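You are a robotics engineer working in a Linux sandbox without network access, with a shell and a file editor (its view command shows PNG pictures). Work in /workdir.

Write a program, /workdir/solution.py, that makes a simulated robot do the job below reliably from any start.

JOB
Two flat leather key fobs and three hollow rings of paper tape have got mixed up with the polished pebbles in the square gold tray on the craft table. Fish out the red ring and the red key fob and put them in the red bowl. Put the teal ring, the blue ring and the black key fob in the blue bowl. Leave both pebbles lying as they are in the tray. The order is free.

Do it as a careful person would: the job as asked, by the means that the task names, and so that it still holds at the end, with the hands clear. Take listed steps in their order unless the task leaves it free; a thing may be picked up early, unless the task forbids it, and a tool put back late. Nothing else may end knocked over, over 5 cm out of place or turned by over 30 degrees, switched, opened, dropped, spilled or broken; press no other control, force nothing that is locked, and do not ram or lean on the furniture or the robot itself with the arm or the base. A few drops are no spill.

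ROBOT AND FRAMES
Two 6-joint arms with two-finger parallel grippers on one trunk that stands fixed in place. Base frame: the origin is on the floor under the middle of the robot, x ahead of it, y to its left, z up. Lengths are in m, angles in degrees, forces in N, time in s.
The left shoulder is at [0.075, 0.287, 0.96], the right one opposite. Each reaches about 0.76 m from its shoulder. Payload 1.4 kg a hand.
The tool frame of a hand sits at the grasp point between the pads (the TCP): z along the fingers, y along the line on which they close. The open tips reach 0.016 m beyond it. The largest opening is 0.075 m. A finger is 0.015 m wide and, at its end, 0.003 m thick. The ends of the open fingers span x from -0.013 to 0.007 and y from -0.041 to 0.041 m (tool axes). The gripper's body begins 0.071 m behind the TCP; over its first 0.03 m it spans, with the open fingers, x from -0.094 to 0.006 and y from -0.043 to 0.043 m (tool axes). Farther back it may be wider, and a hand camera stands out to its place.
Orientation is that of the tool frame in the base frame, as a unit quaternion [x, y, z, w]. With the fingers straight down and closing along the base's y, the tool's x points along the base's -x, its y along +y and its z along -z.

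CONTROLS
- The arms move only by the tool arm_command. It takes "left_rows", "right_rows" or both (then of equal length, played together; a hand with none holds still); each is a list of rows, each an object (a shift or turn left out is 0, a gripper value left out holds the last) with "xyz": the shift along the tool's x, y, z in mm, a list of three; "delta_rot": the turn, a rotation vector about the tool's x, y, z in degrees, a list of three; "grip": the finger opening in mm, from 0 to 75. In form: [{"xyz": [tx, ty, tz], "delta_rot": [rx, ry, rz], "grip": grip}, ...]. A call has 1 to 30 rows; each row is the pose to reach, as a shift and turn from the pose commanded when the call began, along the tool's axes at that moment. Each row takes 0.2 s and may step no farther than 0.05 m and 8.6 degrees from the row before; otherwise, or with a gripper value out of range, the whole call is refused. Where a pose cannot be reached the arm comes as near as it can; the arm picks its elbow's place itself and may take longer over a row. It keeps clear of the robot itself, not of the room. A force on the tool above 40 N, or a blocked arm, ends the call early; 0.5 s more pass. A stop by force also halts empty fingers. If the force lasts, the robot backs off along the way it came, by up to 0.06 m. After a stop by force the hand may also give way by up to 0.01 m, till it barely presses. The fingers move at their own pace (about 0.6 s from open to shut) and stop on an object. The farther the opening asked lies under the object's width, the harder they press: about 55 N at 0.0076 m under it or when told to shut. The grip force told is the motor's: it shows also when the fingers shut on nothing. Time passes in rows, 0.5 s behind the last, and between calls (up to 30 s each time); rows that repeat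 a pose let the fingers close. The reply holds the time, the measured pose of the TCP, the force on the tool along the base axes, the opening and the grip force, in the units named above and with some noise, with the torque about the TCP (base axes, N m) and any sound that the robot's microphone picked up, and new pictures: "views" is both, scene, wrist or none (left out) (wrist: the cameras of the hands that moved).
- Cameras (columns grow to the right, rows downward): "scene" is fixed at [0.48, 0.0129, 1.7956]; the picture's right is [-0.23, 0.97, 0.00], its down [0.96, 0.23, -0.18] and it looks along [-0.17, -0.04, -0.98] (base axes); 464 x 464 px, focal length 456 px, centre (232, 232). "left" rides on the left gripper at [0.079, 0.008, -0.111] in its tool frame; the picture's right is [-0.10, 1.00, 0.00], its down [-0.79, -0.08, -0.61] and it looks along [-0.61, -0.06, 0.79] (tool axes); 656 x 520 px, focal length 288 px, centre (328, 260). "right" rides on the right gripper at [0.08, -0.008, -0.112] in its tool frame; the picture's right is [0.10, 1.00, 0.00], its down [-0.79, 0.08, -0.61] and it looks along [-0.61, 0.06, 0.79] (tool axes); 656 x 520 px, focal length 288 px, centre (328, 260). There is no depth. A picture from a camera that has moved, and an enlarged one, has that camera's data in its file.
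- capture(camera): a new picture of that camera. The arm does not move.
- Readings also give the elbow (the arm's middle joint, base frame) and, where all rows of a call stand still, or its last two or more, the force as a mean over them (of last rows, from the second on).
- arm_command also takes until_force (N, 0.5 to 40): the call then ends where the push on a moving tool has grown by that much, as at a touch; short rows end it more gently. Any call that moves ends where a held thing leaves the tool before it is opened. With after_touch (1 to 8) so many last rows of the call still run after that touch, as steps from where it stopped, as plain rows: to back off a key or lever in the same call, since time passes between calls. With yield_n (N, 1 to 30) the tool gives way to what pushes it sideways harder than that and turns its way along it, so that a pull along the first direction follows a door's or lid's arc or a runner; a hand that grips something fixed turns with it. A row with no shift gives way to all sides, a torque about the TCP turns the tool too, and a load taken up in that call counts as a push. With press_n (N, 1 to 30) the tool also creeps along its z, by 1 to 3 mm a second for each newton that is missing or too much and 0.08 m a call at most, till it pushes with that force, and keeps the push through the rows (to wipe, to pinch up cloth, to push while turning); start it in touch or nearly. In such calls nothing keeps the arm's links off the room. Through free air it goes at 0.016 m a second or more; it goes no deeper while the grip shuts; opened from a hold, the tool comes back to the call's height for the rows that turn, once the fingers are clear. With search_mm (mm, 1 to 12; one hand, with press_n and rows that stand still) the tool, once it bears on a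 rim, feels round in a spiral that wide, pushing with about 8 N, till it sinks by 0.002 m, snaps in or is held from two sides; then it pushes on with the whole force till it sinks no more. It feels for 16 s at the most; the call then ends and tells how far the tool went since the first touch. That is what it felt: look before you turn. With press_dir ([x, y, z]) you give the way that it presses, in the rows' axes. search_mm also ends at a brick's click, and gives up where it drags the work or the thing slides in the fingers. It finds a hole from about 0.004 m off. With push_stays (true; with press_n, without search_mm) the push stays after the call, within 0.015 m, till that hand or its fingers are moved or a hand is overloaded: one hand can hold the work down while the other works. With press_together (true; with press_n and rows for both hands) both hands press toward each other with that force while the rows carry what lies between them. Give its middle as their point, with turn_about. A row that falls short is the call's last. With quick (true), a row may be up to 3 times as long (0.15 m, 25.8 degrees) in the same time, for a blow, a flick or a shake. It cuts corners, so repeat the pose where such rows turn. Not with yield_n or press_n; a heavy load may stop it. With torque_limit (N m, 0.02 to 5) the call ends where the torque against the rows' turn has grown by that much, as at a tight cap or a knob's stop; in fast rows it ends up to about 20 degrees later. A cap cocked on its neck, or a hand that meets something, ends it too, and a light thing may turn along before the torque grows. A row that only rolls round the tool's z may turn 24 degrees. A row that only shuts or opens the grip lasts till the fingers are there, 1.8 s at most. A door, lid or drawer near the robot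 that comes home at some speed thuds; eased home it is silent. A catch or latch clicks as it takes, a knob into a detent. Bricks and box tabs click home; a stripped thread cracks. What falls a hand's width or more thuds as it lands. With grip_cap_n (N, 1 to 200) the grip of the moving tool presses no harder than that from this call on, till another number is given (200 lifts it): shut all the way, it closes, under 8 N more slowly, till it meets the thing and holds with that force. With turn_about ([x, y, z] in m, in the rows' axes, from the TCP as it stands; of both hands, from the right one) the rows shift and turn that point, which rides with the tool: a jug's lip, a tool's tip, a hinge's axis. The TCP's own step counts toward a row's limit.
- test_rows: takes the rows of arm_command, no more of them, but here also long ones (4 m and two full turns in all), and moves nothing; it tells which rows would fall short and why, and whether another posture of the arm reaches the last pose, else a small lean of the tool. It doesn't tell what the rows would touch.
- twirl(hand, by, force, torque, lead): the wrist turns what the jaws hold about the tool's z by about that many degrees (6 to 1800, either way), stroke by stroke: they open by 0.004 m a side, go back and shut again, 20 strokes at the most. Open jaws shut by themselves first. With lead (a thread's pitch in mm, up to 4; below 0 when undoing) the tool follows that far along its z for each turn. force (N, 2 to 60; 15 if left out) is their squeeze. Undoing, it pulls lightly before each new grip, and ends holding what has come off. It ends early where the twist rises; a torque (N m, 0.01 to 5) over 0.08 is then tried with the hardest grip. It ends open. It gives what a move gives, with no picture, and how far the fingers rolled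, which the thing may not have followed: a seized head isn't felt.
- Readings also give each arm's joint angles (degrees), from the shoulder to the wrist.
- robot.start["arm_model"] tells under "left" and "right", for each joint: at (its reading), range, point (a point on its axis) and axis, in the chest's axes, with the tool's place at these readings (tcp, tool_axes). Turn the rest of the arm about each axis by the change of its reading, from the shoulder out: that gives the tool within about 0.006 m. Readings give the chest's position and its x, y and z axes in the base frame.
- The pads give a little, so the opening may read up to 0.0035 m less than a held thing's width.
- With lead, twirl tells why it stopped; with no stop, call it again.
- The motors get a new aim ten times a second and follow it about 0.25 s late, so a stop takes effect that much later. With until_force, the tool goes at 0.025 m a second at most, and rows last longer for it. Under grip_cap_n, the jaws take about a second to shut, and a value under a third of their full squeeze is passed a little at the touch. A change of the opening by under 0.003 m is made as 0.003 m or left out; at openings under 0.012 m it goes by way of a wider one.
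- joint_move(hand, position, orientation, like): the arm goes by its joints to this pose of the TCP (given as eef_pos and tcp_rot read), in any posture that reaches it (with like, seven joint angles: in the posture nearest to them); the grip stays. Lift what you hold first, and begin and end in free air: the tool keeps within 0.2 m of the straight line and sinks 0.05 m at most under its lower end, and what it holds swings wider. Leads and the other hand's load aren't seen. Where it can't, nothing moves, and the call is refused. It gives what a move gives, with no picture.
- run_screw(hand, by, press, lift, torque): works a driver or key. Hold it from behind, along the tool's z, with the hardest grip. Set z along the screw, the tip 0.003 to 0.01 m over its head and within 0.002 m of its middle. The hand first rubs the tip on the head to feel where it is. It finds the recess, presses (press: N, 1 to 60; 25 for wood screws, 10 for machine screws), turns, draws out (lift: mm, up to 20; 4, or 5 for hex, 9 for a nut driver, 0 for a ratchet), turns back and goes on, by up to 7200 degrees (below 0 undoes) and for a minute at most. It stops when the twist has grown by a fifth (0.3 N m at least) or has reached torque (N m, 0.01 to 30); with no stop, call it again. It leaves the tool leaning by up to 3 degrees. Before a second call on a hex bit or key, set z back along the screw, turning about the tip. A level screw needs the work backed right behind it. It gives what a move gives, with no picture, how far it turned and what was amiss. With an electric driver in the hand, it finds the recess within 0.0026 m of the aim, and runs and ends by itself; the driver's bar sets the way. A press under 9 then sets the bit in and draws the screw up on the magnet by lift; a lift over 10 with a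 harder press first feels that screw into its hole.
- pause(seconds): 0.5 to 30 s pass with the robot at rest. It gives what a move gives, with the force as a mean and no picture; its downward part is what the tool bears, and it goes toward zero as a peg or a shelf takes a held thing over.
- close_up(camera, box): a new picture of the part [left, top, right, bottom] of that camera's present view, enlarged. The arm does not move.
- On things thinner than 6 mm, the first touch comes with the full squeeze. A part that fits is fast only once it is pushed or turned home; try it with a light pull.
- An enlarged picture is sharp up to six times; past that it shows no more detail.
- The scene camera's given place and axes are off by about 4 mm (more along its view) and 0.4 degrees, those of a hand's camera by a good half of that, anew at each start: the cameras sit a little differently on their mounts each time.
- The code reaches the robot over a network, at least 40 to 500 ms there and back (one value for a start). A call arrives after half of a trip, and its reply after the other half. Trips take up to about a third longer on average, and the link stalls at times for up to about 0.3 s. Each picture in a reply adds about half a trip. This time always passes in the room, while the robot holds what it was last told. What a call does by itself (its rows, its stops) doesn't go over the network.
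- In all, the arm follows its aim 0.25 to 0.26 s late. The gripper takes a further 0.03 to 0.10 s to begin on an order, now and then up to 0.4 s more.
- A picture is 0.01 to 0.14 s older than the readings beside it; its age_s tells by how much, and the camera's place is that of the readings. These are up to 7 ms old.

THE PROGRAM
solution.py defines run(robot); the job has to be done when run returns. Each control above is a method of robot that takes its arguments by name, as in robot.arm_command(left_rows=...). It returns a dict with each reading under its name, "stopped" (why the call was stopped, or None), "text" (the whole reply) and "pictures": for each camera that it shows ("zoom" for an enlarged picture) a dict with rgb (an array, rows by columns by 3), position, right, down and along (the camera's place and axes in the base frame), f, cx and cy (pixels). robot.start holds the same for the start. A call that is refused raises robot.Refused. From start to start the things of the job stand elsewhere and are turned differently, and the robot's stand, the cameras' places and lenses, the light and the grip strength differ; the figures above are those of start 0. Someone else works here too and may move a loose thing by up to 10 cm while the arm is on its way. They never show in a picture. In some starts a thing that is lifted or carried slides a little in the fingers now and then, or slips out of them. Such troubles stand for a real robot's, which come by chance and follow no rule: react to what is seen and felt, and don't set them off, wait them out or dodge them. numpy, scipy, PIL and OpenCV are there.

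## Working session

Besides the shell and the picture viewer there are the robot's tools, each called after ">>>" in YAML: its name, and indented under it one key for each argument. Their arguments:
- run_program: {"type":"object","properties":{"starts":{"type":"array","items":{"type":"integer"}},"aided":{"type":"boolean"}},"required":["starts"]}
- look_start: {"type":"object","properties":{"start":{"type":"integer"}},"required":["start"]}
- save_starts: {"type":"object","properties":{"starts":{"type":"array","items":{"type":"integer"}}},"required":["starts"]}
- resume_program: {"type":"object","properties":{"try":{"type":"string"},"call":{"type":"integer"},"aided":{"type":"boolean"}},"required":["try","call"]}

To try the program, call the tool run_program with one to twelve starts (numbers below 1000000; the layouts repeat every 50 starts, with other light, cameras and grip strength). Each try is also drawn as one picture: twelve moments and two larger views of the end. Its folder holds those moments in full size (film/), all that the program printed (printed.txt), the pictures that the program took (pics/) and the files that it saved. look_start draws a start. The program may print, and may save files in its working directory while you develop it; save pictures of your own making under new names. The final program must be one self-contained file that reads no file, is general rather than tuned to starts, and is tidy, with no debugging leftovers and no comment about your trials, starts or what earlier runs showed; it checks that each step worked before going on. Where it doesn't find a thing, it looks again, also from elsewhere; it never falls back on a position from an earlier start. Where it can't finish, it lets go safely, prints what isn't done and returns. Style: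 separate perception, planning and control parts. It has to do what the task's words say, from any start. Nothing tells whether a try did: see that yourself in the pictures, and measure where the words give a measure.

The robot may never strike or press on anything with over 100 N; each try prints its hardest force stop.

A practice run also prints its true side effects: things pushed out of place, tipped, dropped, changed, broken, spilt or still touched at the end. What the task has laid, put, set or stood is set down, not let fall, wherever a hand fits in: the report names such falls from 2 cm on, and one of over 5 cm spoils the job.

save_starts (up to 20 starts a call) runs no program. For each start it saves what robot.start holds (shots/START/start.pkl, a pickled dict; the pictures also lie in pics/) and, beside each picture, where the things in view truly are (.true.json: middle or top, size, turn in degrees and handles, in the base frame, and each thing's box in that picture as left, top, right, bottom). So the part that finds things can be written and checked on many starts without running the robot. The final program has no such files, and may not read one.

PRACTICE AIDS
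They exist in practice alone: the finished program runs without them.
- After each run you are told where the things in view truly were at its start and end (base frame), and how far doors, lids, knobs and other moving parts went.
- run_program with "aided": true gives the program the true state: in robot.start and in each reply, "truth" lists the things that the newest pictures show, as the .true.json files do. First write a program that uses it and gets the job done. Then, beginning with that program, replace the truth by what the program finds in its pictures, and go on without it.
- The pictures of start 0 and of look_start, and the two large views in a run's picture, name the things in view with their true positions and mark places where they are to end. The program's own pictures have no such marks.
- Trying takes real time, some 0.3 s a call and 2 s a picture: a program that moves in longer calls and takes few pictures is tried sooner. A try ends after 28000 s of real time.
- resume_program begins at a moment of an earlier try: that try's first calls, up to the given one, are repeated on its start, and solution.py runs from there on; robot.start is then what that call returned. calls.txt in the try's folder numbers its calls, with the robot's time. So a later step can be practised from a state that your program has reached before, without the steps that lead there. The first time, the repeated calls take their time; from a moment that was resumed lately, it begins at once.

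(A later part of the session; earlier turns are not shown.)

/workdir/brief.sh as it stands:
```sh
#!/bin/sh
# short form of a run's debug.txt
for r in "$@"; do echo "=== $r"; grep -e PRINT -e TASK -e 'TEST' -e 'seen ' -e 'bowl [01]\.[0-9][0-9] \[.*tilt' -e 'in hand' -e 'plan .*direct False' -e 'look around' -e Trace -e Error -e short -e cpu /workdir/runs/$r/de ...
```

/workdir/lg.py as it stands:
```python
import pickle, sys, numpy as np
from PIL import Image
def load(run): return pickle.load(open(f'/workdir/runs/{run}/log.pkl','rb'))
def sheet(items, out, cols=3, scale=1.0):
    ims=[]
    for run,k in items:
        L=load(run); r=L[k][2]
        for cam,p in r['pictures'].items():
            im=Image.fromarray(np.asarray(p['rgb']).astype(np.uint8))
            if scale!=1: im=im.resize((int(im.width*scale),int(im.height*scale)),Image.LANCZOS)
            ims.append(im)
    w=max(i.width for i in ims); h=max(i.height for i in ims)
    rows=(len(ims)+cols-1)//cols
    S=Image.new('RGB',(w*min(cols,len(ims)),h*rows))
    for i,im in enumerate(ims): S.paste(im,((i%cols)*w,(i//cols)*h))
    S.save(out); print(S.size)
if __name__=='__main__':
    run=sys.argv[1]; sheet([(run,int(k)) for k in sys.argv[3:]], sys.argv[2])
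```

>>> run_program:
  starts: [12,15,16,17,18]

```text
start 12: the program ran to its end; ended at 495 s after 294 calls; force stops 0; side effects: none; picture: runs/010_start12/film.png
truly, at the start (base frame, m): paper tape roll middle [0.525, 0.0, 0.812], turned 90.0 degrees; cat bowl middle [0.542, -0.211, 0.82], turned -6.0 degrees; paper tape roll middle [0.525, 0.105, 0.812], turned 90.0 degrees; cat bowl middle [0.398, 0.281, 0.82], turned 109.0 degrees; paper tape roll middle [0.41, 0.05, 0.812], turned 90.0 degrees; leather key fob middle [0.455, 0.115, 0.806], turned -180.0 degrees; leather key fob middle [0.455, -0.015, 0.806], turned -180.0 degrees; gold tray middle [0.475, 0.05, 0.822], turned 90.0 degrees; polished pebble middle [0.49, 0.052, 0.813], turned 180.0 degrees; polished pebble middle [0.565, 0.053, 0.813], turned 90.0 degrees
truly, at the end (base frame, m): paper tape roll middle [0.549, -0.21, 0.816], turned 172.0 degrees; cat bowl middle [0.542, -0.211, 0.82], turned -6.0 degrees; paper tape roll middle [0.424, 0.281, 0.816], turned 23.0 degrees; cat bowl middle [0.398, 0.281, 0.82], turned 109.0 degrees; paper tape roll middle [0.373, 0.281, 0.816], turned 133.0 degrees; leather key fob middle [0.397, 0.282, 0.807], turned -100.0 degrees; leather key fob middle [0.537, -0.212, 0.807], turned 101.0 degrees
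Setback: test drop
Setback: test drop
Setback: test drop
Setback: test drop
Setback: test drop
Done: all five things were set down and seen in their bowls.

start 15: the program ran to its end; ended at 593 s after 395 calls; force stops 0; side effects: none; picture: runs/010_start15/film.png
truly, at the start (base frame, m): paper tape roll middle [0.525, 0.0, 0.812], turned 90.0 degrees; cat bowl middle [0.391, -0.246, 0.82], turned -6.0 degrees; paper tape roll middle [0.525, 0.105, 0.812], turned 90.0 degrees; cat bowl middle [0.426, 0.344, 0.82], turned 103.0 degrees; paper tape roll middle [0.41, 0.05, 0.812], turned 90.0 degrees; leather key fob middle [0.455, 0.115, 0.806], turned -180.0 degrees; leather key fob middle [0.455, -0.015, 0.806], turned -180.0 degrees; leather key fob middle [0.68, -0.23, 0.802], turned 90.0 degrees; gold tray middle [0.475, 0.05, 0.822], turned 90.0 degrees; felt flower middle [0.66, -0.14, 0.804], turned 90.0 degrees; polished pebble middle [0.49, 0.052, 0.813], turned 180.0 degrees; leftover yarn ball middle [0.66, -0.48, 0.825], turned 90.0 degrees; polished pebble middle [0.565, 0.053, 0.813], turned 90.0 degrees; wooden star plaque middle [0.686, -0.06, 0.804], turned 90.0 degrees; settled paint bottle middle [0.78, -0.44, 0.847], turned 90.0 degrees; resin pendant mould middle [0.67, 0.04, 0.808], turned 90.0 degrees
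truly, at the end (base frame, m): paper tape roll middle [0.387, -0.246, 0.813], turned -153.0 degrees; cat bowl middle [0.391, -0.246, 0.82], turned -6.0 degrees; paper tape roll middle [0.45, 0.345, 0.816], turned 95.0 degrees; cat bowl middle [0.424, 0.342, 0.82], turned 103.0 degrees; paper tape roll middle [0.399, 0.34, 0.816], turned 152.0 degrees; leather key fob middle [0.424, 0.345, 0.807], turned -81.0 degrees; leather key fob middle [0.39, -0.248, 0.823], turned 10.0 degrees
truly, parts that move: glue gun dock power switch turns from 0 (shut) to 24 (open) degrees: -0 at the start, -0 to -0 on the way, -0 at the end
Setback: test drop
Setback: stopped in row 4 (right hand): the held thing left the tool; the commanded pose i
Setback: stopped in row 1 (right hand): the held thing left the tool; the commanded pose i
Setback: test drop
Setback: test drop
Setback: the black key fob is not where it was
Setback: test drop
Setback: test drop
Done: all five things were set down and seen in their bowls.

start 16: the program ran to its end; ended at 535 s after 328 calls; force stops 0; side effects: none; picture: runs/010_start16/film.png
truly, at the start (base frame, m): paper tape roll middle [0.575, -0.05, 0.812], turned 90.0 degrees; cat bowl middle [0.553, -0.229, 0.82], turned 78.0 degrees; paper tape roll middle [0.575, 0.055, 0.812], turned 90.0 degrees; cat bowl middle [0.466, 0.307, 0.82], turned 17.0 degrees; paper tape roll middle [0.46, 0.0, 0.812], turned 90.0 degrees; leather key fob middle [0.505, 0.065, 0.806], turned -180.0 degrees; leather key fob middle [0.505, -0.065, 0.806], turned -180.0 degrees; gold tray middle [0.525, 0.0, 0.822], turned 90.0 degrees; felt flower middle [0.71, -0.19, 0.804], turned 90.0 degrees; polished pebble middle [0.54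, 0.002, 0.813], turned 180.0 degrees; leather key fob middle [0.73, -0.28, 0.802], turned 90.0 degrees; polished pebble middle [0.615, 0.003, 0.813], turned 90.0 degrees; leftover yarn ball middle [0.71, -0.53, 0.825], turned 90.0 degrees; wooden star plaque middle [0.736, -0.11, 0.804], turned 90.0 degrees; resin pendant mould middle [0.72, -0.01, 0.808], turned 90.0 degrees
truly, at the end (base frame, m): paper tape roll middle [0.558, -0.233, 0.816], turned 6.0 degrees; cat bowl middle [0.553, -0.229, 0.82], turned 78.0 degrees; paper tape roll middle [0.491, 0.308, 0.816], turned 128.0 degrees; cat bowl middle [0.466, 0.307, 0.82], turned 17.0 degrees; paper tape roll middle [0.441, 0.306, 0.816], turned 134.0 degrees; leather key fob middle [0.461, 0.307, 0.807], turned -90.0 degrees; leather key fob middle [0.551, -0.23, 0.807], turned 31.0 degrees
Setback: test drop
Setback: the red key fob is not where it was
Setback: test drop
Setback: test drop
Setback: test drop
Setback: test drop
Done: all five things were set down and seen in their bowls.

start 17: the program ran to its end; ended at 512 s after 345 calls; force stops 0; side effects: leather key fob was let fall 5 cm into its place; picture: runs/010_start17/film.png
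truly, at the start (base frame, m): paper tape roll middle [0.525, -0.05, 0.812], turned 90.0 degrees; cat bowl middle [0.498, -0.242, 0.82], turned -34.0 degrees; paper tape roll middle [0.525, 0.055, 0.812], turned 90.0 degrees; cat bowl middle [0.441, 0.23, 0.82], turned -22.0 degrees; paper tape roll middle [0.41, 0.0, 0.812], turned 90.0 degrees; leather key fob middle [0.455, 0.065, 0.806], turned -180.0 degrees; leather key fob middle [0.455, -0.065, 0.806], turned -180.0 degrees; gold tray middle [0.475, 0.0, 0.822], turned 90.0 degrees; polished pebble middle [0.49, 0.002, 0.813], turned -180.0 degrees; polished pebble middle [0.565, 0.003, 0.813], turned 90.0 degrees; badge blank middle [0.68, 0.32, 0.802], turned 90.0 degrees; badge blank middle [0.68, 0.38, 0.802], turned 90.0 degrees
truly, at the end (base frame, m): paper tape roll middle [0.493, -0.243, 0.816], turned 22.0 degrees; cat bowl middle [0.498, -0.241, 0.82], turned -34.0 degrees; paper tape roll middle [0.47, 0.225, 0.813], turned 83.0 degrees; cat bowl middle [0.446, 0.229, 0.82], turned -21.0 degrees; paper tape roll middle [0.422, 0.232, 0.813], turned 145.0 degrees; leather key fob middle [0.446, 0.229, 0.823], turned -102.0 degrees; leather key fob middle [0.497, -0.242, 0.807], turned 99.0 degrees
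Setback: test drop
Setback: stopped in row 3 (right hand): the held thing left the tool; the commanded pose i
Setback: test drop
Setback: test drop
Setback: there is no way to take the black key fob
Setback: there is no way to take the black key fob
Setback: test drop
Setback: test drop
Done: all five things were set down and seen in their bowls.

start 18: the program ran to its end; ended at 555 s after 336 calls; force stops 0; side effects: none; picture: runs/010_start18/film.png
truly, at the start (base frame, m): paper tape roll middle [0.575, -0.1, 0.812], turned 90.0 degrees; cat bowl middle [0.457, -0.305, 0.82], turned -56.0 degrees; paper tape roll middle [0.575, 0.005, 0.812], turned 90.0 degrees; cat bowl middle [0.54, 0.197, 0.82], turned -111.0 degrees; paper tape roll middle [0.46, -0.05, 0.812], turned 90.0 degrees; leather key fob middle [0.505, 0.015, 0.806], turned -180.0 degrees; leather key fob middle [0.505, -0.115, 0.806], turned -180.0 degrees; gold tray middle [0.525, -0.05, 0.822], turned 90.0 degrees; polished pebble middle [0.54, -0.048, 0.813], turned 180.0 degrees; polished pebble middle [0.615, -0.047, 0.813], turned 90.0 degrees
truly, at the end (base frame, m): paper tape roll middle [0.467, -0.306, 0.829], turned 92.0 degrees; cat bowl middle [0.457, -0.305, 0.82], turned -56.0 degrees; paper tape roll middle [0.566, 0.192, 0.816], turned 92.0 degrees; cat bowl middle [0.54, 0.197, 0.82], turned -111.0 degrees; paper tape roll middle [0.516, 0.204, 0.816], turned 113.0 degrees; leather key fob middle [0.54, 0.197, 0.807], turned -100.0 degrees; leather key fob middle [0.455, -0.302, 0.807], turned -180.0 degrees
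truly, parts that move: glue gun dock power switch turns from 0 (shut) to 24 (open) degrees: -0 at the start, -0 to -0 on the way, -0 at the end; badge press ram slides from 0 (shut) to 40 (open) mm: -0 at the start, -0 to -0 on the way, -0 at the end
Setback: test drop
Setback: test drop
Setback: test drop
Setback: test drop
Setback: test drop
Done: all five things were set down and seen in their bowls.
```

```bash
cd /workdir && ./brief.sh 010_start12 010_start15 010_start16 010_start17 010_start18; grep -n -e TASK -e 'plan ' -e PRINT -e TEST -e released -e 'gap .* force' -e 'red key fob [01]' runs/010_start15/debug.txt | cut -c1-150 | head -50
```

```text
=== 010_start12

TASK red key fob 1 | s1.00 s1.00 <TEST DROP red key fob [ 0.481 -0.081  0.877]> <PRINT Setback: test drop>
TASK red key fob 2 | s1.00 s1.00 h0.65 b0.92 h0.97 b0.90
TASK red ring 1 | s0.98 s0.99 <TEST DROP red ring [ 0.537 -0.164  0.873]> <PRINT Setback: test drop>
TASK red ring 2 | s0.96 s0.91 h0.91 b0.93 h0.80 b0.95
TASK black key fob 1 | s1.00 s1.00 <TEST DROP black key fob [0.444 0.135 0.878]> <PRINT Setback: test drop>
TASK black key fob 2 | s1.00 s1.00 h0.98 b1.00 h0.98 b0.94
TASK teal ring 1 | s0.99 s0.99 <TEST DROP teal ring [0.497 0.151 0.881]> <PRINT Setback: test drop>
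TASK teal ring 2 | s0.98 s0.92 h0.89 b0.92 h0.90 b0.94
TASK blue ring 1 | s0.99 s0.99 <TEST DROP blue ring [0.402 0.099 0.88 ]> <PRINT Setback: test drop>
TASK blue ring 2 | s0.99 s0.99 h0.83 b0.96 h0.90 b0.93 <PRINT Done: all five things were set down and seen in their bowls.> <cpu 79.526846557>
=== 010_start15

TASK red key fob 1 | s1.00 s1.00 <TEST DROP red key fob [ 0.457 -0.099  0.873]> <PRINT Setback: test drop>
TASK red key fob 2 | s1.00 s1.00 <    short: stopped in row 4 (right hand): the held thing left the tool; the commanded pose is now the measured> <PRINT Setback: stopped in row 4 (right hand): the held thing left the tool; the commanded pose is now the meas>
TASK red key fob 3 | s0.97 s0.98 <    short: stopped in row 1 (right hand): the held thing left the tool; the commanded pose is now the measured> <PRINT Setback: stopped in row 1 (right hand): the held thing left the tool; the commanded pose is now the meas>
TASK red ring 1 | s0.99 s0.99 <TEST DROP red ring [ 0.509 -0.066  0.88 ]> <PRINT Setback: test drop>
TASK red ring 2 | s0.99 s0.98 h0.89 b0.98 h0.66 b0.94
TASK black key fob 1 | s1.00 s1.00 <TEST DROP black key fob [0.456 0.179 0.879]> <PRINT Setback: test drop>
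TASK black key fob 2 | s1.00 s0.00 <PRINT Setback: the black key fob is not where it was>
TASK black key fob 3 | s1.00 s1.00 h1.00 b1.00 h0.93 b1.00
TASK teal ring 1 | s0.99 s0.99 <TEST DROP teal ring [0.516 0.126 0.886]> <PRINT Setback: test drop>
TASK teal ring 2 | s0.98 s0.99 h0.92 b1.00 h0.90 b0.96
TASK blue ring 1 | s0.98 s0.99 <TEST DROP blue ring [0.404 0.316 0.873]> <PRINT Setback: test drop>
TASK blue ring 1 | s0.98 s0.97 h0.71 b0.98 h0.81 b0.95
TASK red key fob 4 | s0.98 s0.94 h0.98 b0.93 h1.00 b0.91
TASK red key fob 5 | <    look around [ 0.37  -0.251  0.888] 0.98 [ 0.389 -0.247  0.82 ]> <PRINT Done: all five things were set down and seen in their bowls.> <cpu 94.184422248>
=== 010_start16

TASK red key fob 1 | s1.00 s1.00 <TEST DROP red key fob [ 0.51  -0.103  0.873]> <PRINT Setback: test drop>
TASK red key fob 2 | s1.00 s0.12 <PRINT Setback: the red key fob is not where it was>
TASK red key fob 3 | s1.00 s1.00 h0.95 b1.00 h0.92 b0.96
TASK red ring 1 | s0.99 s0.99 <TEST DROP red ring [ 0.551 -0.055  0.879]> <PRINT Setback: test drop>
TASK red ring 2 | s0.99 s0.99 h0.88 b1.00 h0.77 b1.00
TASK black key fob 1 | s1.00 s1.00 <TEST DROP black key fob [0.504 0.115 0.873]> <PRINT Setback: test drop>
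TASK black key fob 2 | s1.00 s1.00 h0.88 b1.00 h0.95 b1.00
TASK teal ring 1 | s0.97 s0.99 <TEST DROP teal ring [0.483 0.304 0.87 ]> <PRINT Setback: test drop>
TASK teal ring 1 | s0.96 s0.97 h0.94 b0.96 h0.97 b0.94
TASK blue ring 1 | s0.98 s0.99 <TEST DROP blue ring [0.463 0.035 0.878]> <PRINT Setback: test drop>
TASK blue ring 2 | s0.99 s0.99 h0.86 b0.93 h0.92 b0.92 <PRINT Done: all five things were set down and seen in their bowls.> <cpu 62.203082814>
=== 010_start17

TASK red key fob 1 | s1.00 s1.00 <TEST DROP red key fob [ 0.495 -0.234  0.874]> <PRINT Setback: test drop>
TASK red key fob 1 | s1.00 s0.95 <    short: stopped in row 3 (right hand): the held thing left the tool; the commanded pose is now the measured> <PRINT Setback: stopped in row 3 (right hand): the held thing left the tool; the commanded pose is now the meas>
TASK red key fob 1 | s0.98 s0.97 h0.85 b0.91 h1.00 b0.92
TASK red ring 1 | s0.99 s1.00 <TEST DROP red ring [ 0.501 -0.23   0.873]> <PRINT Setback: test drop>
TASK red ring 1 | s0.99 s0.99 h0.74 b0.94 h0.50 b0.90
TASK black key fob 1 | s1.00 s1.00 <TEST DROP black key fob [0.451 0.126 0.875]> <PRINT Setback: test drop>
TASK black key fob 2 | <PRINT Setback: there is no way to take the black key fob>
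TASK black key fob 3 | <PRINT Setback: there is no way to take the black key fob>
TASK teal ring 1 | s0.98 s0.99 <TEST DROP teal ring [0.511 0.072 0.877]> <PRINT Setback: test drop>
TASK teal ring 2 | s0.99 s0.99 h0.87 b0.94 h0.78 b0.98
TASK blue ring 1 | s0.99 s0.99 <TEST DROP blue ring [0.423 0.074 0.879]> <PRINT Setback: test drop>
TASK blue ring 2 | s0.99 s0.99 h0.91 b0.96 h0.98 b0.95
TASK black key fob 4 | s1.00 s1.00 h0.91 b1.00 h0.98 b1.00 <PRINT Done: all five things were set down and seen in their bowls.> <cpu 78.158072263>
=== 010_start18

TASK red key fob 1 | s1.00 s1.00 <TEST DROP red key fob [ 0.46  -0.285  0.87 ]> <PRINT Setback: test drop>
TASK red key fob 1 | s0.98 s0.96 h0.75 b0.91 h0.96 b0.92
TASK red ring 1 | s0.99 s0.99 <TEST DROP red ring [ 0.497 -0.264  0.874]> <PRINT Setback: test drop>
TASK red ring 2 | s0.94 s0.97 h0.80 b0.96 h0.60 b0.89
TASK black key fob 1 | s1.00 s1.00 <TEST DROP black key fob [0.52  0.079 0.876]> <PRINT Setback: test drop>
TASK black key fob 2 | s1.00 s1.00 h0.98 b0.96 h0.93 b1.00
TASK teal ring 1 | s0.99 s0.99 <TEST DROP teal ring [0.568 0.085 0.877]> <PRINT Setback: test drop>
TASK teal ring 2 | s0.99 s0.99 h0.94 b1.00 h0.98 b1.00
TASK blue ring 1 | s0.99 s0.99 <TEST DROP blue ring [0.504 0.133 0.875]> <PRINT Setback: test drop>
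TASK blue ring 2 | s0.96 s0.99 h0.63 b1.00 h0.96 b0.98 <PRINT Done: all five things were set down and seen in their bowls.> <cpu 69.29718274>
13:  red key fob 1.00 [ 0.453  -0.0191  0.8058] tilt 0
16:TASK red key fob 1
17:    plan right direct True lean 6 closing [-1.   -0.01] width 0.040 gap 0.058 cost 0.5 of 0.5
22:    plan right direct True lean 6 closing [-1. -0.] width 0.040 gap 0.058 cost 0.6 of 0.6
43:    gap 0.0394 force 9.2 at [ 0.2 -1.1  0.7]
47:TEST DROP red key fob [ 0.457 -0.099  0.873]
48:PRINT Setback: test drop
61:  red key fob 0.86 [ 0.479  -0.1083  0.8018] tilt 0
64:TASK red key fob 2
65:    plan right direct True lean 27 closing [-1.    0.03] width 0.060 gap 0.075 cost 8.5 of 10.6
70:    plan right direct True lean 30 closing [-1.    0.04] width 0.060 gap 0.075 cost 9.8 of 13.3
86:    gap 0.0593 force 9.6 at [-4.8 -4.6 -1.1]
91:PRINT Setback: stopped in row 4 (right hand): the held thing left the tool; the commanded pose is now the measured one
105:  red key fob 1.00 [ 0.4767 -0.1051  0.8018] tilt 0
108:TASK red key fob 3
109:    plan right direct True lean 30 closing [-0.99  0.16] width 0.060 gap 0.075 cost 9.2 of 12.1
114:    plan right direct True lean 30 closing [-0.99  0.16] width 0.060 gap 0.075 cost 11.0 of 14.5
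132:PRINT Setback: stopped in row 1 (right hand): the held thing left the tool; the commanded pose is now the measured one
147:  red key fob 1.00 [ 0.4802 -0.0973  0.8018] tilt 0
150:TASK red ring 1
151:    plan right direct True lean 24 closing [-0.5   0.87] width 0.044 gap 0.062 cost 0.9 of 0.9
156:    plan right direct True lean 27 closing [-0.5   0.87] width 0.044 gap 0.062 cost 1.4 of 1.4
173:    gap 0.042 force 11.0 at [ 0.6  0.6 -0.4]
178:TEST DROP red ring [ 0.509 -0.066  0.88 ]
179:PRINT Setback: test drop
193:  red key fob 1.00 [ 0.4802 -0.0973  0.8018] tilt 0
196:TASK red ring 2
197:    plan right direct True lean 21 closing [-0.87  0.5 ] width 0.044 gap 0.062 cost 0.7 of 0.7
202:    plan right direct True lean 21 closing [-0.87  0.5 ] width 0.044 gap 0.062 cost 1.0 of 1.0
221:    gap 0.042 force 8.8 at [2.4 2.5 2.3]
244:    released at [ 0.3892 -0.2478  0.8172] bottom 0.8069 gap 0.042
260:  red key fob 1.00 [ 0.4802 -0.0973  0.8018] tilt 0
263:TASK black key fob 1
264:    plan left direct True lean 6 closing [ 1. -0.] width 0.040 gap 0.058 cost 0.6 of 0.6
269:    plan left direct True lean 6 closing [ 1. -0.] width 0.040 gap 0.058 cost 0.6 of 0.6
285:    gap 0.0394 force 10.0 at [-2.2  0.3 -0. ]
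290:TEST DROP black key fob [0.456 0.179 0.879]
291:PRINT Setback: test drop
305:  red key fob 1.00 [ 0.4802 -0.0973  0.8018] tilt 0
308:TASK black key fob 2
309:    plan left direct True lean 6 closing [0.94 0.34] width 0.040 gap 0.058 cost 3.2 of 3.2
314:    plan left direct True lean 6 closing [0.94 0.34] width 0.040 gap 0.058 cost 3.2 of 3.2
321:PRINT Setback: the black key fob is not where it was
336:  red key fob 1.00 [ 0.4802 -0.0973  0.8018] tilt 0
339:TASK black key fob 3
340:    plan left direct True lean 6 closing [0.94 0.33] width 0.040 gap 0.058 cost 0.3 of 0.3
345:    plan left direct True lean 6 closing [0.94 0.33] width 0.040 gap 0.058 cost 0.3 of 0.3
362:    gap 0.0396 force 6.3 at [-0.4 -1.5 -0.7]
386:    released at [0.4254 0.3379 0.8057] bottom 0.8033 gap 0.0396
402:  red key fob 1.00 [ 0.4802 -0.0973  0.8018] tilt 0
```

```bash
cd /workdir && grep -n -e TASK -e 'plan ' -e PRINT -e TEST -e released -e 'gap .* force' -e 'key fob [01]\.' runs/010_start17/debug.txt | cut -c1-150
```

```text
13:  red key fob 1.00 [ 0.4536 -0.071   0.8058] tilt 0
14:  black key fob 1.00 [0.4534 0.059  0.8058] tilt 0
16:TASK red key fob 1
17:    plan right direct True lean 6 closing [-1.   -0.01] width 0.040 gap 0.058 cost 0.5 of 0.5
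22:    plan right direct True lean 6 closing [-1.   -0.01] width 0.040 gap 0.058 cost 0.5 of 0.5
39:    gap 0.0396 force 6.9 at [ 1.1 -0.4  0.8]
44:TEST DROP red key fob [ 0.495 -0.234  0.874]
45:PRINT Setback: test drop
58:  red key fob 1.00 [ 0.4927 -0.2283  0.8068] tilt 0
59:  black key fob 1.00 [0.4536 0.059  0.8058] tilt 0
61:TASK red key fob 1
62:    plan right direct True lean 24 closing [-0.99 -0.17] width 0.060 gap 0.070 cost 11.5 of 13.2
67:    plan right direct True lean 24 closing [-0.98 -0.18] width 0.060 gap 0.070 cost 11.9 of 13.5
83:    gap 0.0585 force 5.1 at [ 1.9 -0.1 -0.1]
88:PRINT Setback: stopped in row 3 (right hand): the held thing left the tool; the commanded pose is now the measured one
101:  red key fob 1.00 [ 0.4877 -0.231   0.8068] tilt 0
102:  black key fob 1.00 [0.4536 0.059  0.8058] tilt 0
104:TASK red key fob 1
105:    plan right direct True lean 6 closing [-0.03  1.  ] width 0.040 gap 0.050 cost 11.8 of 11.8
110:    plan right direct True lean 6 closing [-0.02  1.  ] width 0.040 gap 0.050 cost 11.3 of 11.3
124:    gap 0.0392 force 8.2 at [-0.4  0.1 -0.2]
151:    released at [ 0.4981 -0.2473  0.8084] bottom 0.8051 gap 0.0392
165:  red key fob 1.00 [ 0.4965 -0.2485  0.8068] tilt 0
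166:  black key fob 1.00 [0.4536 0.059  0.8058] tilt 0
168:TASK red ring 1
169:    plan right direct True lean 15 closing [-0.5   0.87] width 0.044 gap 0.062 cost 0.2 of 0.6
174:    plan right direct True lean 18 closing [-0.5   0.87] width 0.044 gap 0.062 cost 0.5 of 0.8
192:    gap 0.0418 force 7.0 at [-0.3  0.2  3.2]
197:TEST DROP red ring [ 0.501 -0.23   0.873]
198:PRINT Setback: test drop
212:  red key fob 1.00 [ 0.4963 -0.2486  0.8068] tilt 0
213:  black key fob 1.00 [0.4536 0.059  0.8058] tilt 0
215:TASK red ring 1
216:    plan right direct True lean 18 closing [-0.94  0.34] width 0.044 gap 0.062 cost 4.9 of 5.3
221:    plan right direct True lean 18 closing [-0.94  0.34] width 0.044 gap 0.062 cost 3.7 of 4.1
235:    gap 0.0425 force 10.5 at [1.3 0.2 2.6]
261:    released at [ 0.4966 -0.2461  0.8172] bottom 0.8065 gap 0.0425
275:  red key fob 0.89 [ 0.4961 -0.2486  0.8068] tilt 0
276:  black key fob 1.00 [0.4536 0.059  0.8058] tilt 0
278:TASK black key fob 1
279:    plan left direct True lean 6 closing [1. 0.] width 0.040 gap 0.058 cost 0.5 of 0.5
284:    plan left direct True lean 6 closing [1. 0.] width 0.040 gap 0.058 cost 0.5 of 0.5
304:    gap 0.0392 force 11.6 at [0.5 0.  1.1]
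309:TEST DROP black key fob [0.451 0.126 0.875]
310:PRINT Setback: test drop
323:  red key fob 0.97 [ 0.4961 -0.2486  0.8068] tilt 0
324:  black key fob 0.98 [0.4402 0.1383 0.8018] tilt 0
326:TASK black key fob 2
327:PRINT Setback: there is no way to take the black key fob
338:  red key fob 0.97 [ 0.4961 -0.2486  0.8068] tilt 0
339:  black key fob 0.97 [0.4402 0.1383 0.8018] tilt 0
341:TASK black key fob 3
342:PRINT Setback: there is no way to take the black key fob
353:  red key fob 0.97 [ 0.4961 -0.2486  0.8068] tilt 0
354:  black key fob 0.98 [0.4402 0.1383 0.8018] tilt 0
356:TASK teal ring 1
357:    plan left direct True lean 24 closing [0.5  0.87] width 0.044 gap 0.062 cost 0.9 of 1.4
362:    plan left direct True lean 24 closing [0.5  0.87] width 0.044 gap 0.062 cost 0.9 of 1.4
380:    gap 0.0422 force 7.7 at [ 0.  -0.   2.2]
385:TEST DROP teal ring [0.511 0.072 0.877]
386:PRINT Setback: test drop
399:  red key fob 1.00 [ 0.4961 -0.2486  0.8068] tilt 0
400:  black key fob 0.98 [0.4402 0.1383 0.8018] tilt 0
402:TASK teal ring 2
403:    plan left direct True lean 24 closing [0. 1.] width 0.044 gap 0.062 cost 1.0 of 1.5
408:    plan left direct True lean 24 closing [0. 1.] width 0.044 gap 0.062 cost 1.0 of 1.5
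425:    gap 0.0437 force 5.6 at [-0.9 -0.1  1.9]
450:    released at [0.4642 0.219  0.8212] bottom 0.8115 gap 0.0437
465:  red key fob 0.97 [ 0.4961 -0.2486  0.8068] tilt 0
466:  black key fob 0.98 [0.4402 0.1383 0.8018] tilt 0
468:TASK blue ring 1
469:    plan left direct True lean 12 closing [0.64 0.77] width 0.044 gap 0.062 cost 0.3 of 0.9
474:    plan left direct True lean 12 closing [0.64 0.77] width 0.044 gap 0.062 cost 0.3 of 0.9
488:    gap 0.0433 force 7.9 at [ 1.4 -1.8  2.7]
493:TEST DROP blue ring [0.423 0.074 0.879]
494:PRINT Setback: test drop
507:  red key fob 1.00 [ 0.4961 -0.2486  0.8068] tilt 0
508:  black key fob 0.98 [0.4402 0.1383 0.8018] tilt 0
510:TASK blue ring 2
511:    plan left direct True lean 12 closing [0.77 0.64] width 0.044 gap 0.062 cost 0.3 of 0.9
516:    plan left direct True lean 12 closing [0.77 0.64] width 0.044 gap 0.062 cost 0.3 of 0.9
531:    gap 0.0418 force 9.1 at [-1.   0.1 -0.8]
555:    released at [0.4205 0.2281 0.8166] bottom 0.8081 gap 0.0411
570:  red key fob 1.00 [ 0.4961 -0.2486  0.8068] tilt 0
571:  black key fob 1.00 [0.4625 0.0935 0.8058] tilt 0
573:TASK black key fob 4
574:    plan left direct True lean 3 closing [0.71 0.71] width 0.040 gap 0.050 cost 7.7 of 8.3
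579:    plan left direct True lean 3 closing [0.72 0.7 ] width 0.040 gap 0.050 cost 6.8 of 7.4
596:    gap 0.0396 force 7.3 at [0.7 1.1 0.2]
622:    released at [0.445  0.2225 0.8263] bottom 0.8203 gap 0.0396
637:  red key fob 1.00 [ 0.4961 -0.2486  0.8068] tilt 0
638:  black key fob 0.89 [0.4415 0.2283 0.8068] tilt 0
640:PRINT Done: all five things were set down and seen in their bowls.
```

```bash
cd /workdir && sed -n 58,148p runs/010_start15/debug.txt | grep -v -e 'miss ' | cut -c1-150; sed -n 312,326p runs/010_start17/debug.txt | cut -c1-150;  sed -n 56,90p runs/010_start17/debug.txt | grep -v 'miss ' | cut -c1-150
```

```text
  red ring 0.93 [ 0.5225 -0.0042  0.812 ] tilt 0
  teal ring 1.00 [0.5225 0.1003 0.812 ] tilt 0
  blue ring 0.92 [0.4084 0.0456 0.812 ] tilt 0
  red key fob 0.86 [ 0.479  -0.1083  0.8018] tilt 0
  black key fob 1.00 [0.4531 0.11   0.8058] tilt 0
  pebbles [array([0.487, 0.047]), array([0.561, 0.048])]
TASK red key fob 2
    plan right direct True lean 27 closing [-1.    0.03] width 0.060 gap 0.075 cost 8.5 of 10.6
      [log 38 ['right'] ]
    seen 1.00 [ 1.4 -3.8 -0.2] tilt 3
    support [1.   0.61] sight [0.7 0.7] tilt 2 moved [1.1 2.  2.7]
    error [-0.9 -3.7  0.5] [-1.5  0.9 -0.1] mount 1.00
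    plan right direct True lean 30 closing [-1.    0.04] width 0.060 gap 0.075 cost 9.8 of 13.3
      [log 42 ['right'] ]
    seen 1.00 [ 0.9 -0.6 -0.6] tilt 2
    support [1.  0.8] sight [0.7 0.4] tilt 1 moved [1.2 0.1 0.2]
    error [-0.8 -2.4 -0.4] [ 0.5  0.9 -0.9] mount 1.00
      down [ -0.   -1.  -24.6] [-2.3 -0.   0.8] lag -5.5 of 13.8 F [0.2, 0.8, 2.5]
      down [  1.3   0.3 -13.7] [-0.5 -0.3  0.3] lag -4.6 of 13.8 F [-2.1, -1.3, 1.9]
      down [ 1.1  0.8 -5.4] [ 0.2 -0.5  0.2] lag -3.9 of 13.8 F [-3.5, -1.8, 0.5]
      down [-2.3 -1.1 -4.5] [-0.1  0.4  0. ] lag -5.0 of 13.8 F [0.3, -1.0, 1.6]
      down [-4.2 -1.6 -1.4] [-0.2  0.6  0. ] lag -9.4 of 13.8 F [0.1, -0.2, 4.4]
      down [-4.3 -1.6 -1.2] [-0.2  0.6  0. ] lag -13.6 of 13.8 F [1.7, -0.6, 6.0]
    gap 0.0593 force 9.6 at [-4.8 -4.6 -1.1]
    release cost 3.0 lean 20 closing [-0.17  0.98] seat [  0.    0.  -35.5]
      rise 56.1 lag -13.5
    short: stopped in row 4 (right hand): the held thing left the tool; the commanded pose is now the measured one
      rise 34.8 lag 0.3
PRINT Setback: stopped in row 4 (right hand): the held thing left the tool; the commanded pose is now the measured one
      rise 15.8 lag 8.1
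      rise 1.7 lag 9.6
      [log 56 ['scene'] ]
      [log 57 ['zoom'] ]
  gold tray 1.00 [0.473 0.05  0.845]
      [log 58 ['zoom'] ]
  red bowl 0.98 [ 0.3894 -0.2481  0.8405]
      [log 59 ['zoom'] ]
  blue bowl 1.00 [0.4245 0.3375 0.8405]
  red ring 0.89 [0.5222 0.0003 0.812 ] tilt 0
  teal ring 1.00 [0.5228 0.1048 0.812 ] tilt 0
  blue ring 0.93 [0.4084 0.0505 0.812 ] tilt 0
      [log 60 ['zoom'] ]
  red key fob 1.00 [ 0.4767 -0.1051  0.8018] tilt 0
  black key fob 1.00 [0.4534 0.1148 0.8058] tilt 0
  pebbles [array([0.487, 0.052]), array([0.561, 0.054])]
TASK red key fob 3
    plan right direct True lean 30 closing [-0.99  0.16] width 0.060 gap 0.075 cost 9.2 of 12.1
      [log 62 ['right'] ]
    seen 0.97 [1.3 3.8 2.2] tilt 2
    support [1.   0.63] sight [0.7 0.9] tilt 2 moved [0.9 2.7 2.9]
    error [-0.6 -4.6  1.3] [-1.6  1.3  0. ] mount 1.00
    plan right direct True lean 30 closing [-0.99  0.16] width 0.060 gap 0.075 cost 11.0 of 14.5
      [log 66 ['right'] ]
    seen 0.98 [-0.   1.   0.1] tilt 2
    support [1.   0.76] sight [0.7 0.4] tilt 1 moved [-0.8  0.5  0.2]
    error [-0.7 -4.9 -0.1] [0.4 1.8 0.7] mount 1.00
      down [  0.7   1.  -25.5] [-2.  -0.8 -0.7] lag -7.8 of 13.6 F [0.8, -0.4, 2.1]
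      down [ -0.6  -1.3 -15.7] [-0.8  0.  -0.8] lag -8.0 of 13.6 F [0.1, 0.1, 2.1]
      down [-1.2  0.1 -5.4] [ 0.2  0.1 -0.1] lag -7.4 of 13.6 F [0.7, 0.2, 1.1]
      down [ 0.3  0.1 -2.7] [ 0.1  0.2 -0. ] lag -6.7 of 13.6 F [0.9, -1.0, 2.8]
      down [ 0.4 -0.  -2.5] [0.1 0.1 0.1] lag -9.3 of 13.6 F [0.9, -0.8, 3.7]
      down [ 0.3  0.2 -2.3] [0.1 0.1 0.1] lag -11.6 of 13.6 F [-0.4, -1.1, 4.1]
      down [ 0.3  0.2 -2.2] [0.1 0.1 0.1] lag -13.5 of 13.6 F [-0.7, -0.7, 4.5]
    short: stopped in row 1 (right hand): the held thing left the tool; the commanded pose is now the measured one
PRINT Setback: stopped in row 1 (right hand): the held thing left the tool; the commanded pose is now the measured one
      rise 64.8 lag 0.0
      rise 4.6 lag 10.0
      rise -0.8 lag 9.3
      [log 77 ['scene'] ]
      [log 78 ['zoom'] ]
  gold tray 1.00 [0.474  0.0587 0.845 ]
      [log 79 ['zoom'] ]
  red bowl 0.98 [ 0.3894 -0.248   0.8405]
      [log 80 ['zoom'] ]
  blue bowl 1.00 [0.4245 0.3375 0.8405]
  red ring 0.90 [0.5231 0.008  0.812 ] tilt 0
  teal ring 1.00 [0.5237 0.1125 0.812 ] tilt 0
  blue ring 0.94 [0.4093 0.0583 0.812 ] tilt 0
      [log 81 ['zoom'] ]
  red key fob 1.00 [ 0.4802 -0.0973  0.8018] tilt 0
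  black key fob 1.00 [0.4544 0.1228 0.8058] tilt 0
      rise -1.1 lag 5.2
      [log 178 ['scene'] ]
      [log 179 ['zoom'] ]
  gold tray 0.97 [ 0.4746 -0.006   0.845 ]
      [log 180 ['zoom'] ]
  red bowl 1.00 [ 0.4967 -0.247   0.8405]
      [log 181 ['zoom'] ]
  blue bowl 1.00 [0.4393 0.2238 0.8405]
  red ring 0.85 [ 0.491  -0.2495  0.813 ] tilt 0
  teal ring 0.90 [0.5246 0.0492 0.812 ] tilt 0
  blue ring 0.94 [ 0.4095 -0.0058  0.812 ] tilt 0
  red key fob 0.97 [ 0.4961 -0.2486  0.8068] tilt 0
  black key fob 0.98 [0.4402 0.1383 0.8018] tilt 0
  pebbles [array([ 0.489, -0.004]), array([ 0.565, -0.001])]
TASK black key fob 2
  teal ring 0.90 [0.5238 0.0493 0.812 ] tilt 0
  blue ring 0.93 [ 0.4088 -0.006   0.812 ] tilt 0
  red key fob 1.00 [ 0.4927 -0.2283  0.8068] tilt 0
  black key fob 1.00 [0.4536 0.059  0.8058] tilt 0
  pebbles [array([ 0.489, -0.005]), array([ 0.564, -0.001])]
TASK red key fob 1
    plan right direct True lean 24 closing [-0.99 -0.17] width 0.060 gap 0.070 cost 11.5 of 13.2
      [log 35 ['right'] ]
    seen 1.00 [ 1.7 -5.2 -3.4] tilt 1
    support [1.   0.98] sight [1. 1.] tilt 1 moved [-0.2  1.  -0.4]
    error [ -4.  -12.5  -1.1] [ 1.5  4.2 -3. ] mount 1.00
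    plan right direct True lean 24 closing [-0.98 -0.18] width 0.060 gap 0.070 cost 11.9 of 13.5
      [log 39 ['right'] ]
    seen 0.95 [ 0.3 -2.5 -1.2] tilt 3
    support [0.95 0.98] sight [1.  0.8] tilt 2 moved [-0.  -0.4 -1.1]
    error [ -4.4 -10.1  -1.1] [ 1.1  4.1 -2.9] mount 1.00
      down [ -0.7  -2.2 -27.2] [ 0.5  0.2 -0.2] lag -6.0 of 13.4 F [-1.0, 0.4, 2.0]
      down [ -0.2   1.4 -16.8] [-0.3 -0.1  0.1] lag -5.6 of 13.4 F [-1.3, 0.4, 2.7]
      down [-0.9  0.7 -7.4] [-0.3  0.2  0. ] lag -6.2 of 13.4 F [-0.7, -1.2, 1.7]
      down [-0.7 -0.5 -4.5] [-0.2  0.4 -0.1] lag -5.3 of 13.4 F [1.0, -1.2, 1.6]
      down [-0.5 -0.6 -0.9] [-0.2  0.5 -0.1] lag -9.2 of 13.4 F [1.3, -0.8, 3.6]
      down [-0.6 -0.8 -0.9] [-0.2  0.5  0.1] lag -13.0 of 13.4 F [6.0, -0.4, 4.6]
    gap 0.0585 force 5.1 at [ 1.9 -0.1 -0.1]
    release cost 1.5 lean 20 closing [-0.17  0.98] seat [  0.    0.  -35.5]
      rise 53.6 lag -12.2
    short: stopped in row 3 (right hand): the held thing left the tool; the commanded pose is now the measured one
      rise 37.7 lag 0.0
PRINT Setback: stopped in row 3 (right hand): the held thing left the tool; the commanded pose is now the measured one
      rise 13.6 lag 6.6
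      rise -0.6 lag 5.9
```

```bash
cd /workdir && python3 - <<'E'
from lg import *
sheet([('010_start15',k) for k in (36,38,42,60,62,66,81)]+[('010_start17',k) for k in (179,181,33,35,39)],'/tmp/a.png',cols=4,scale=0.75)
E
```

```text
(1968, 1170)
```

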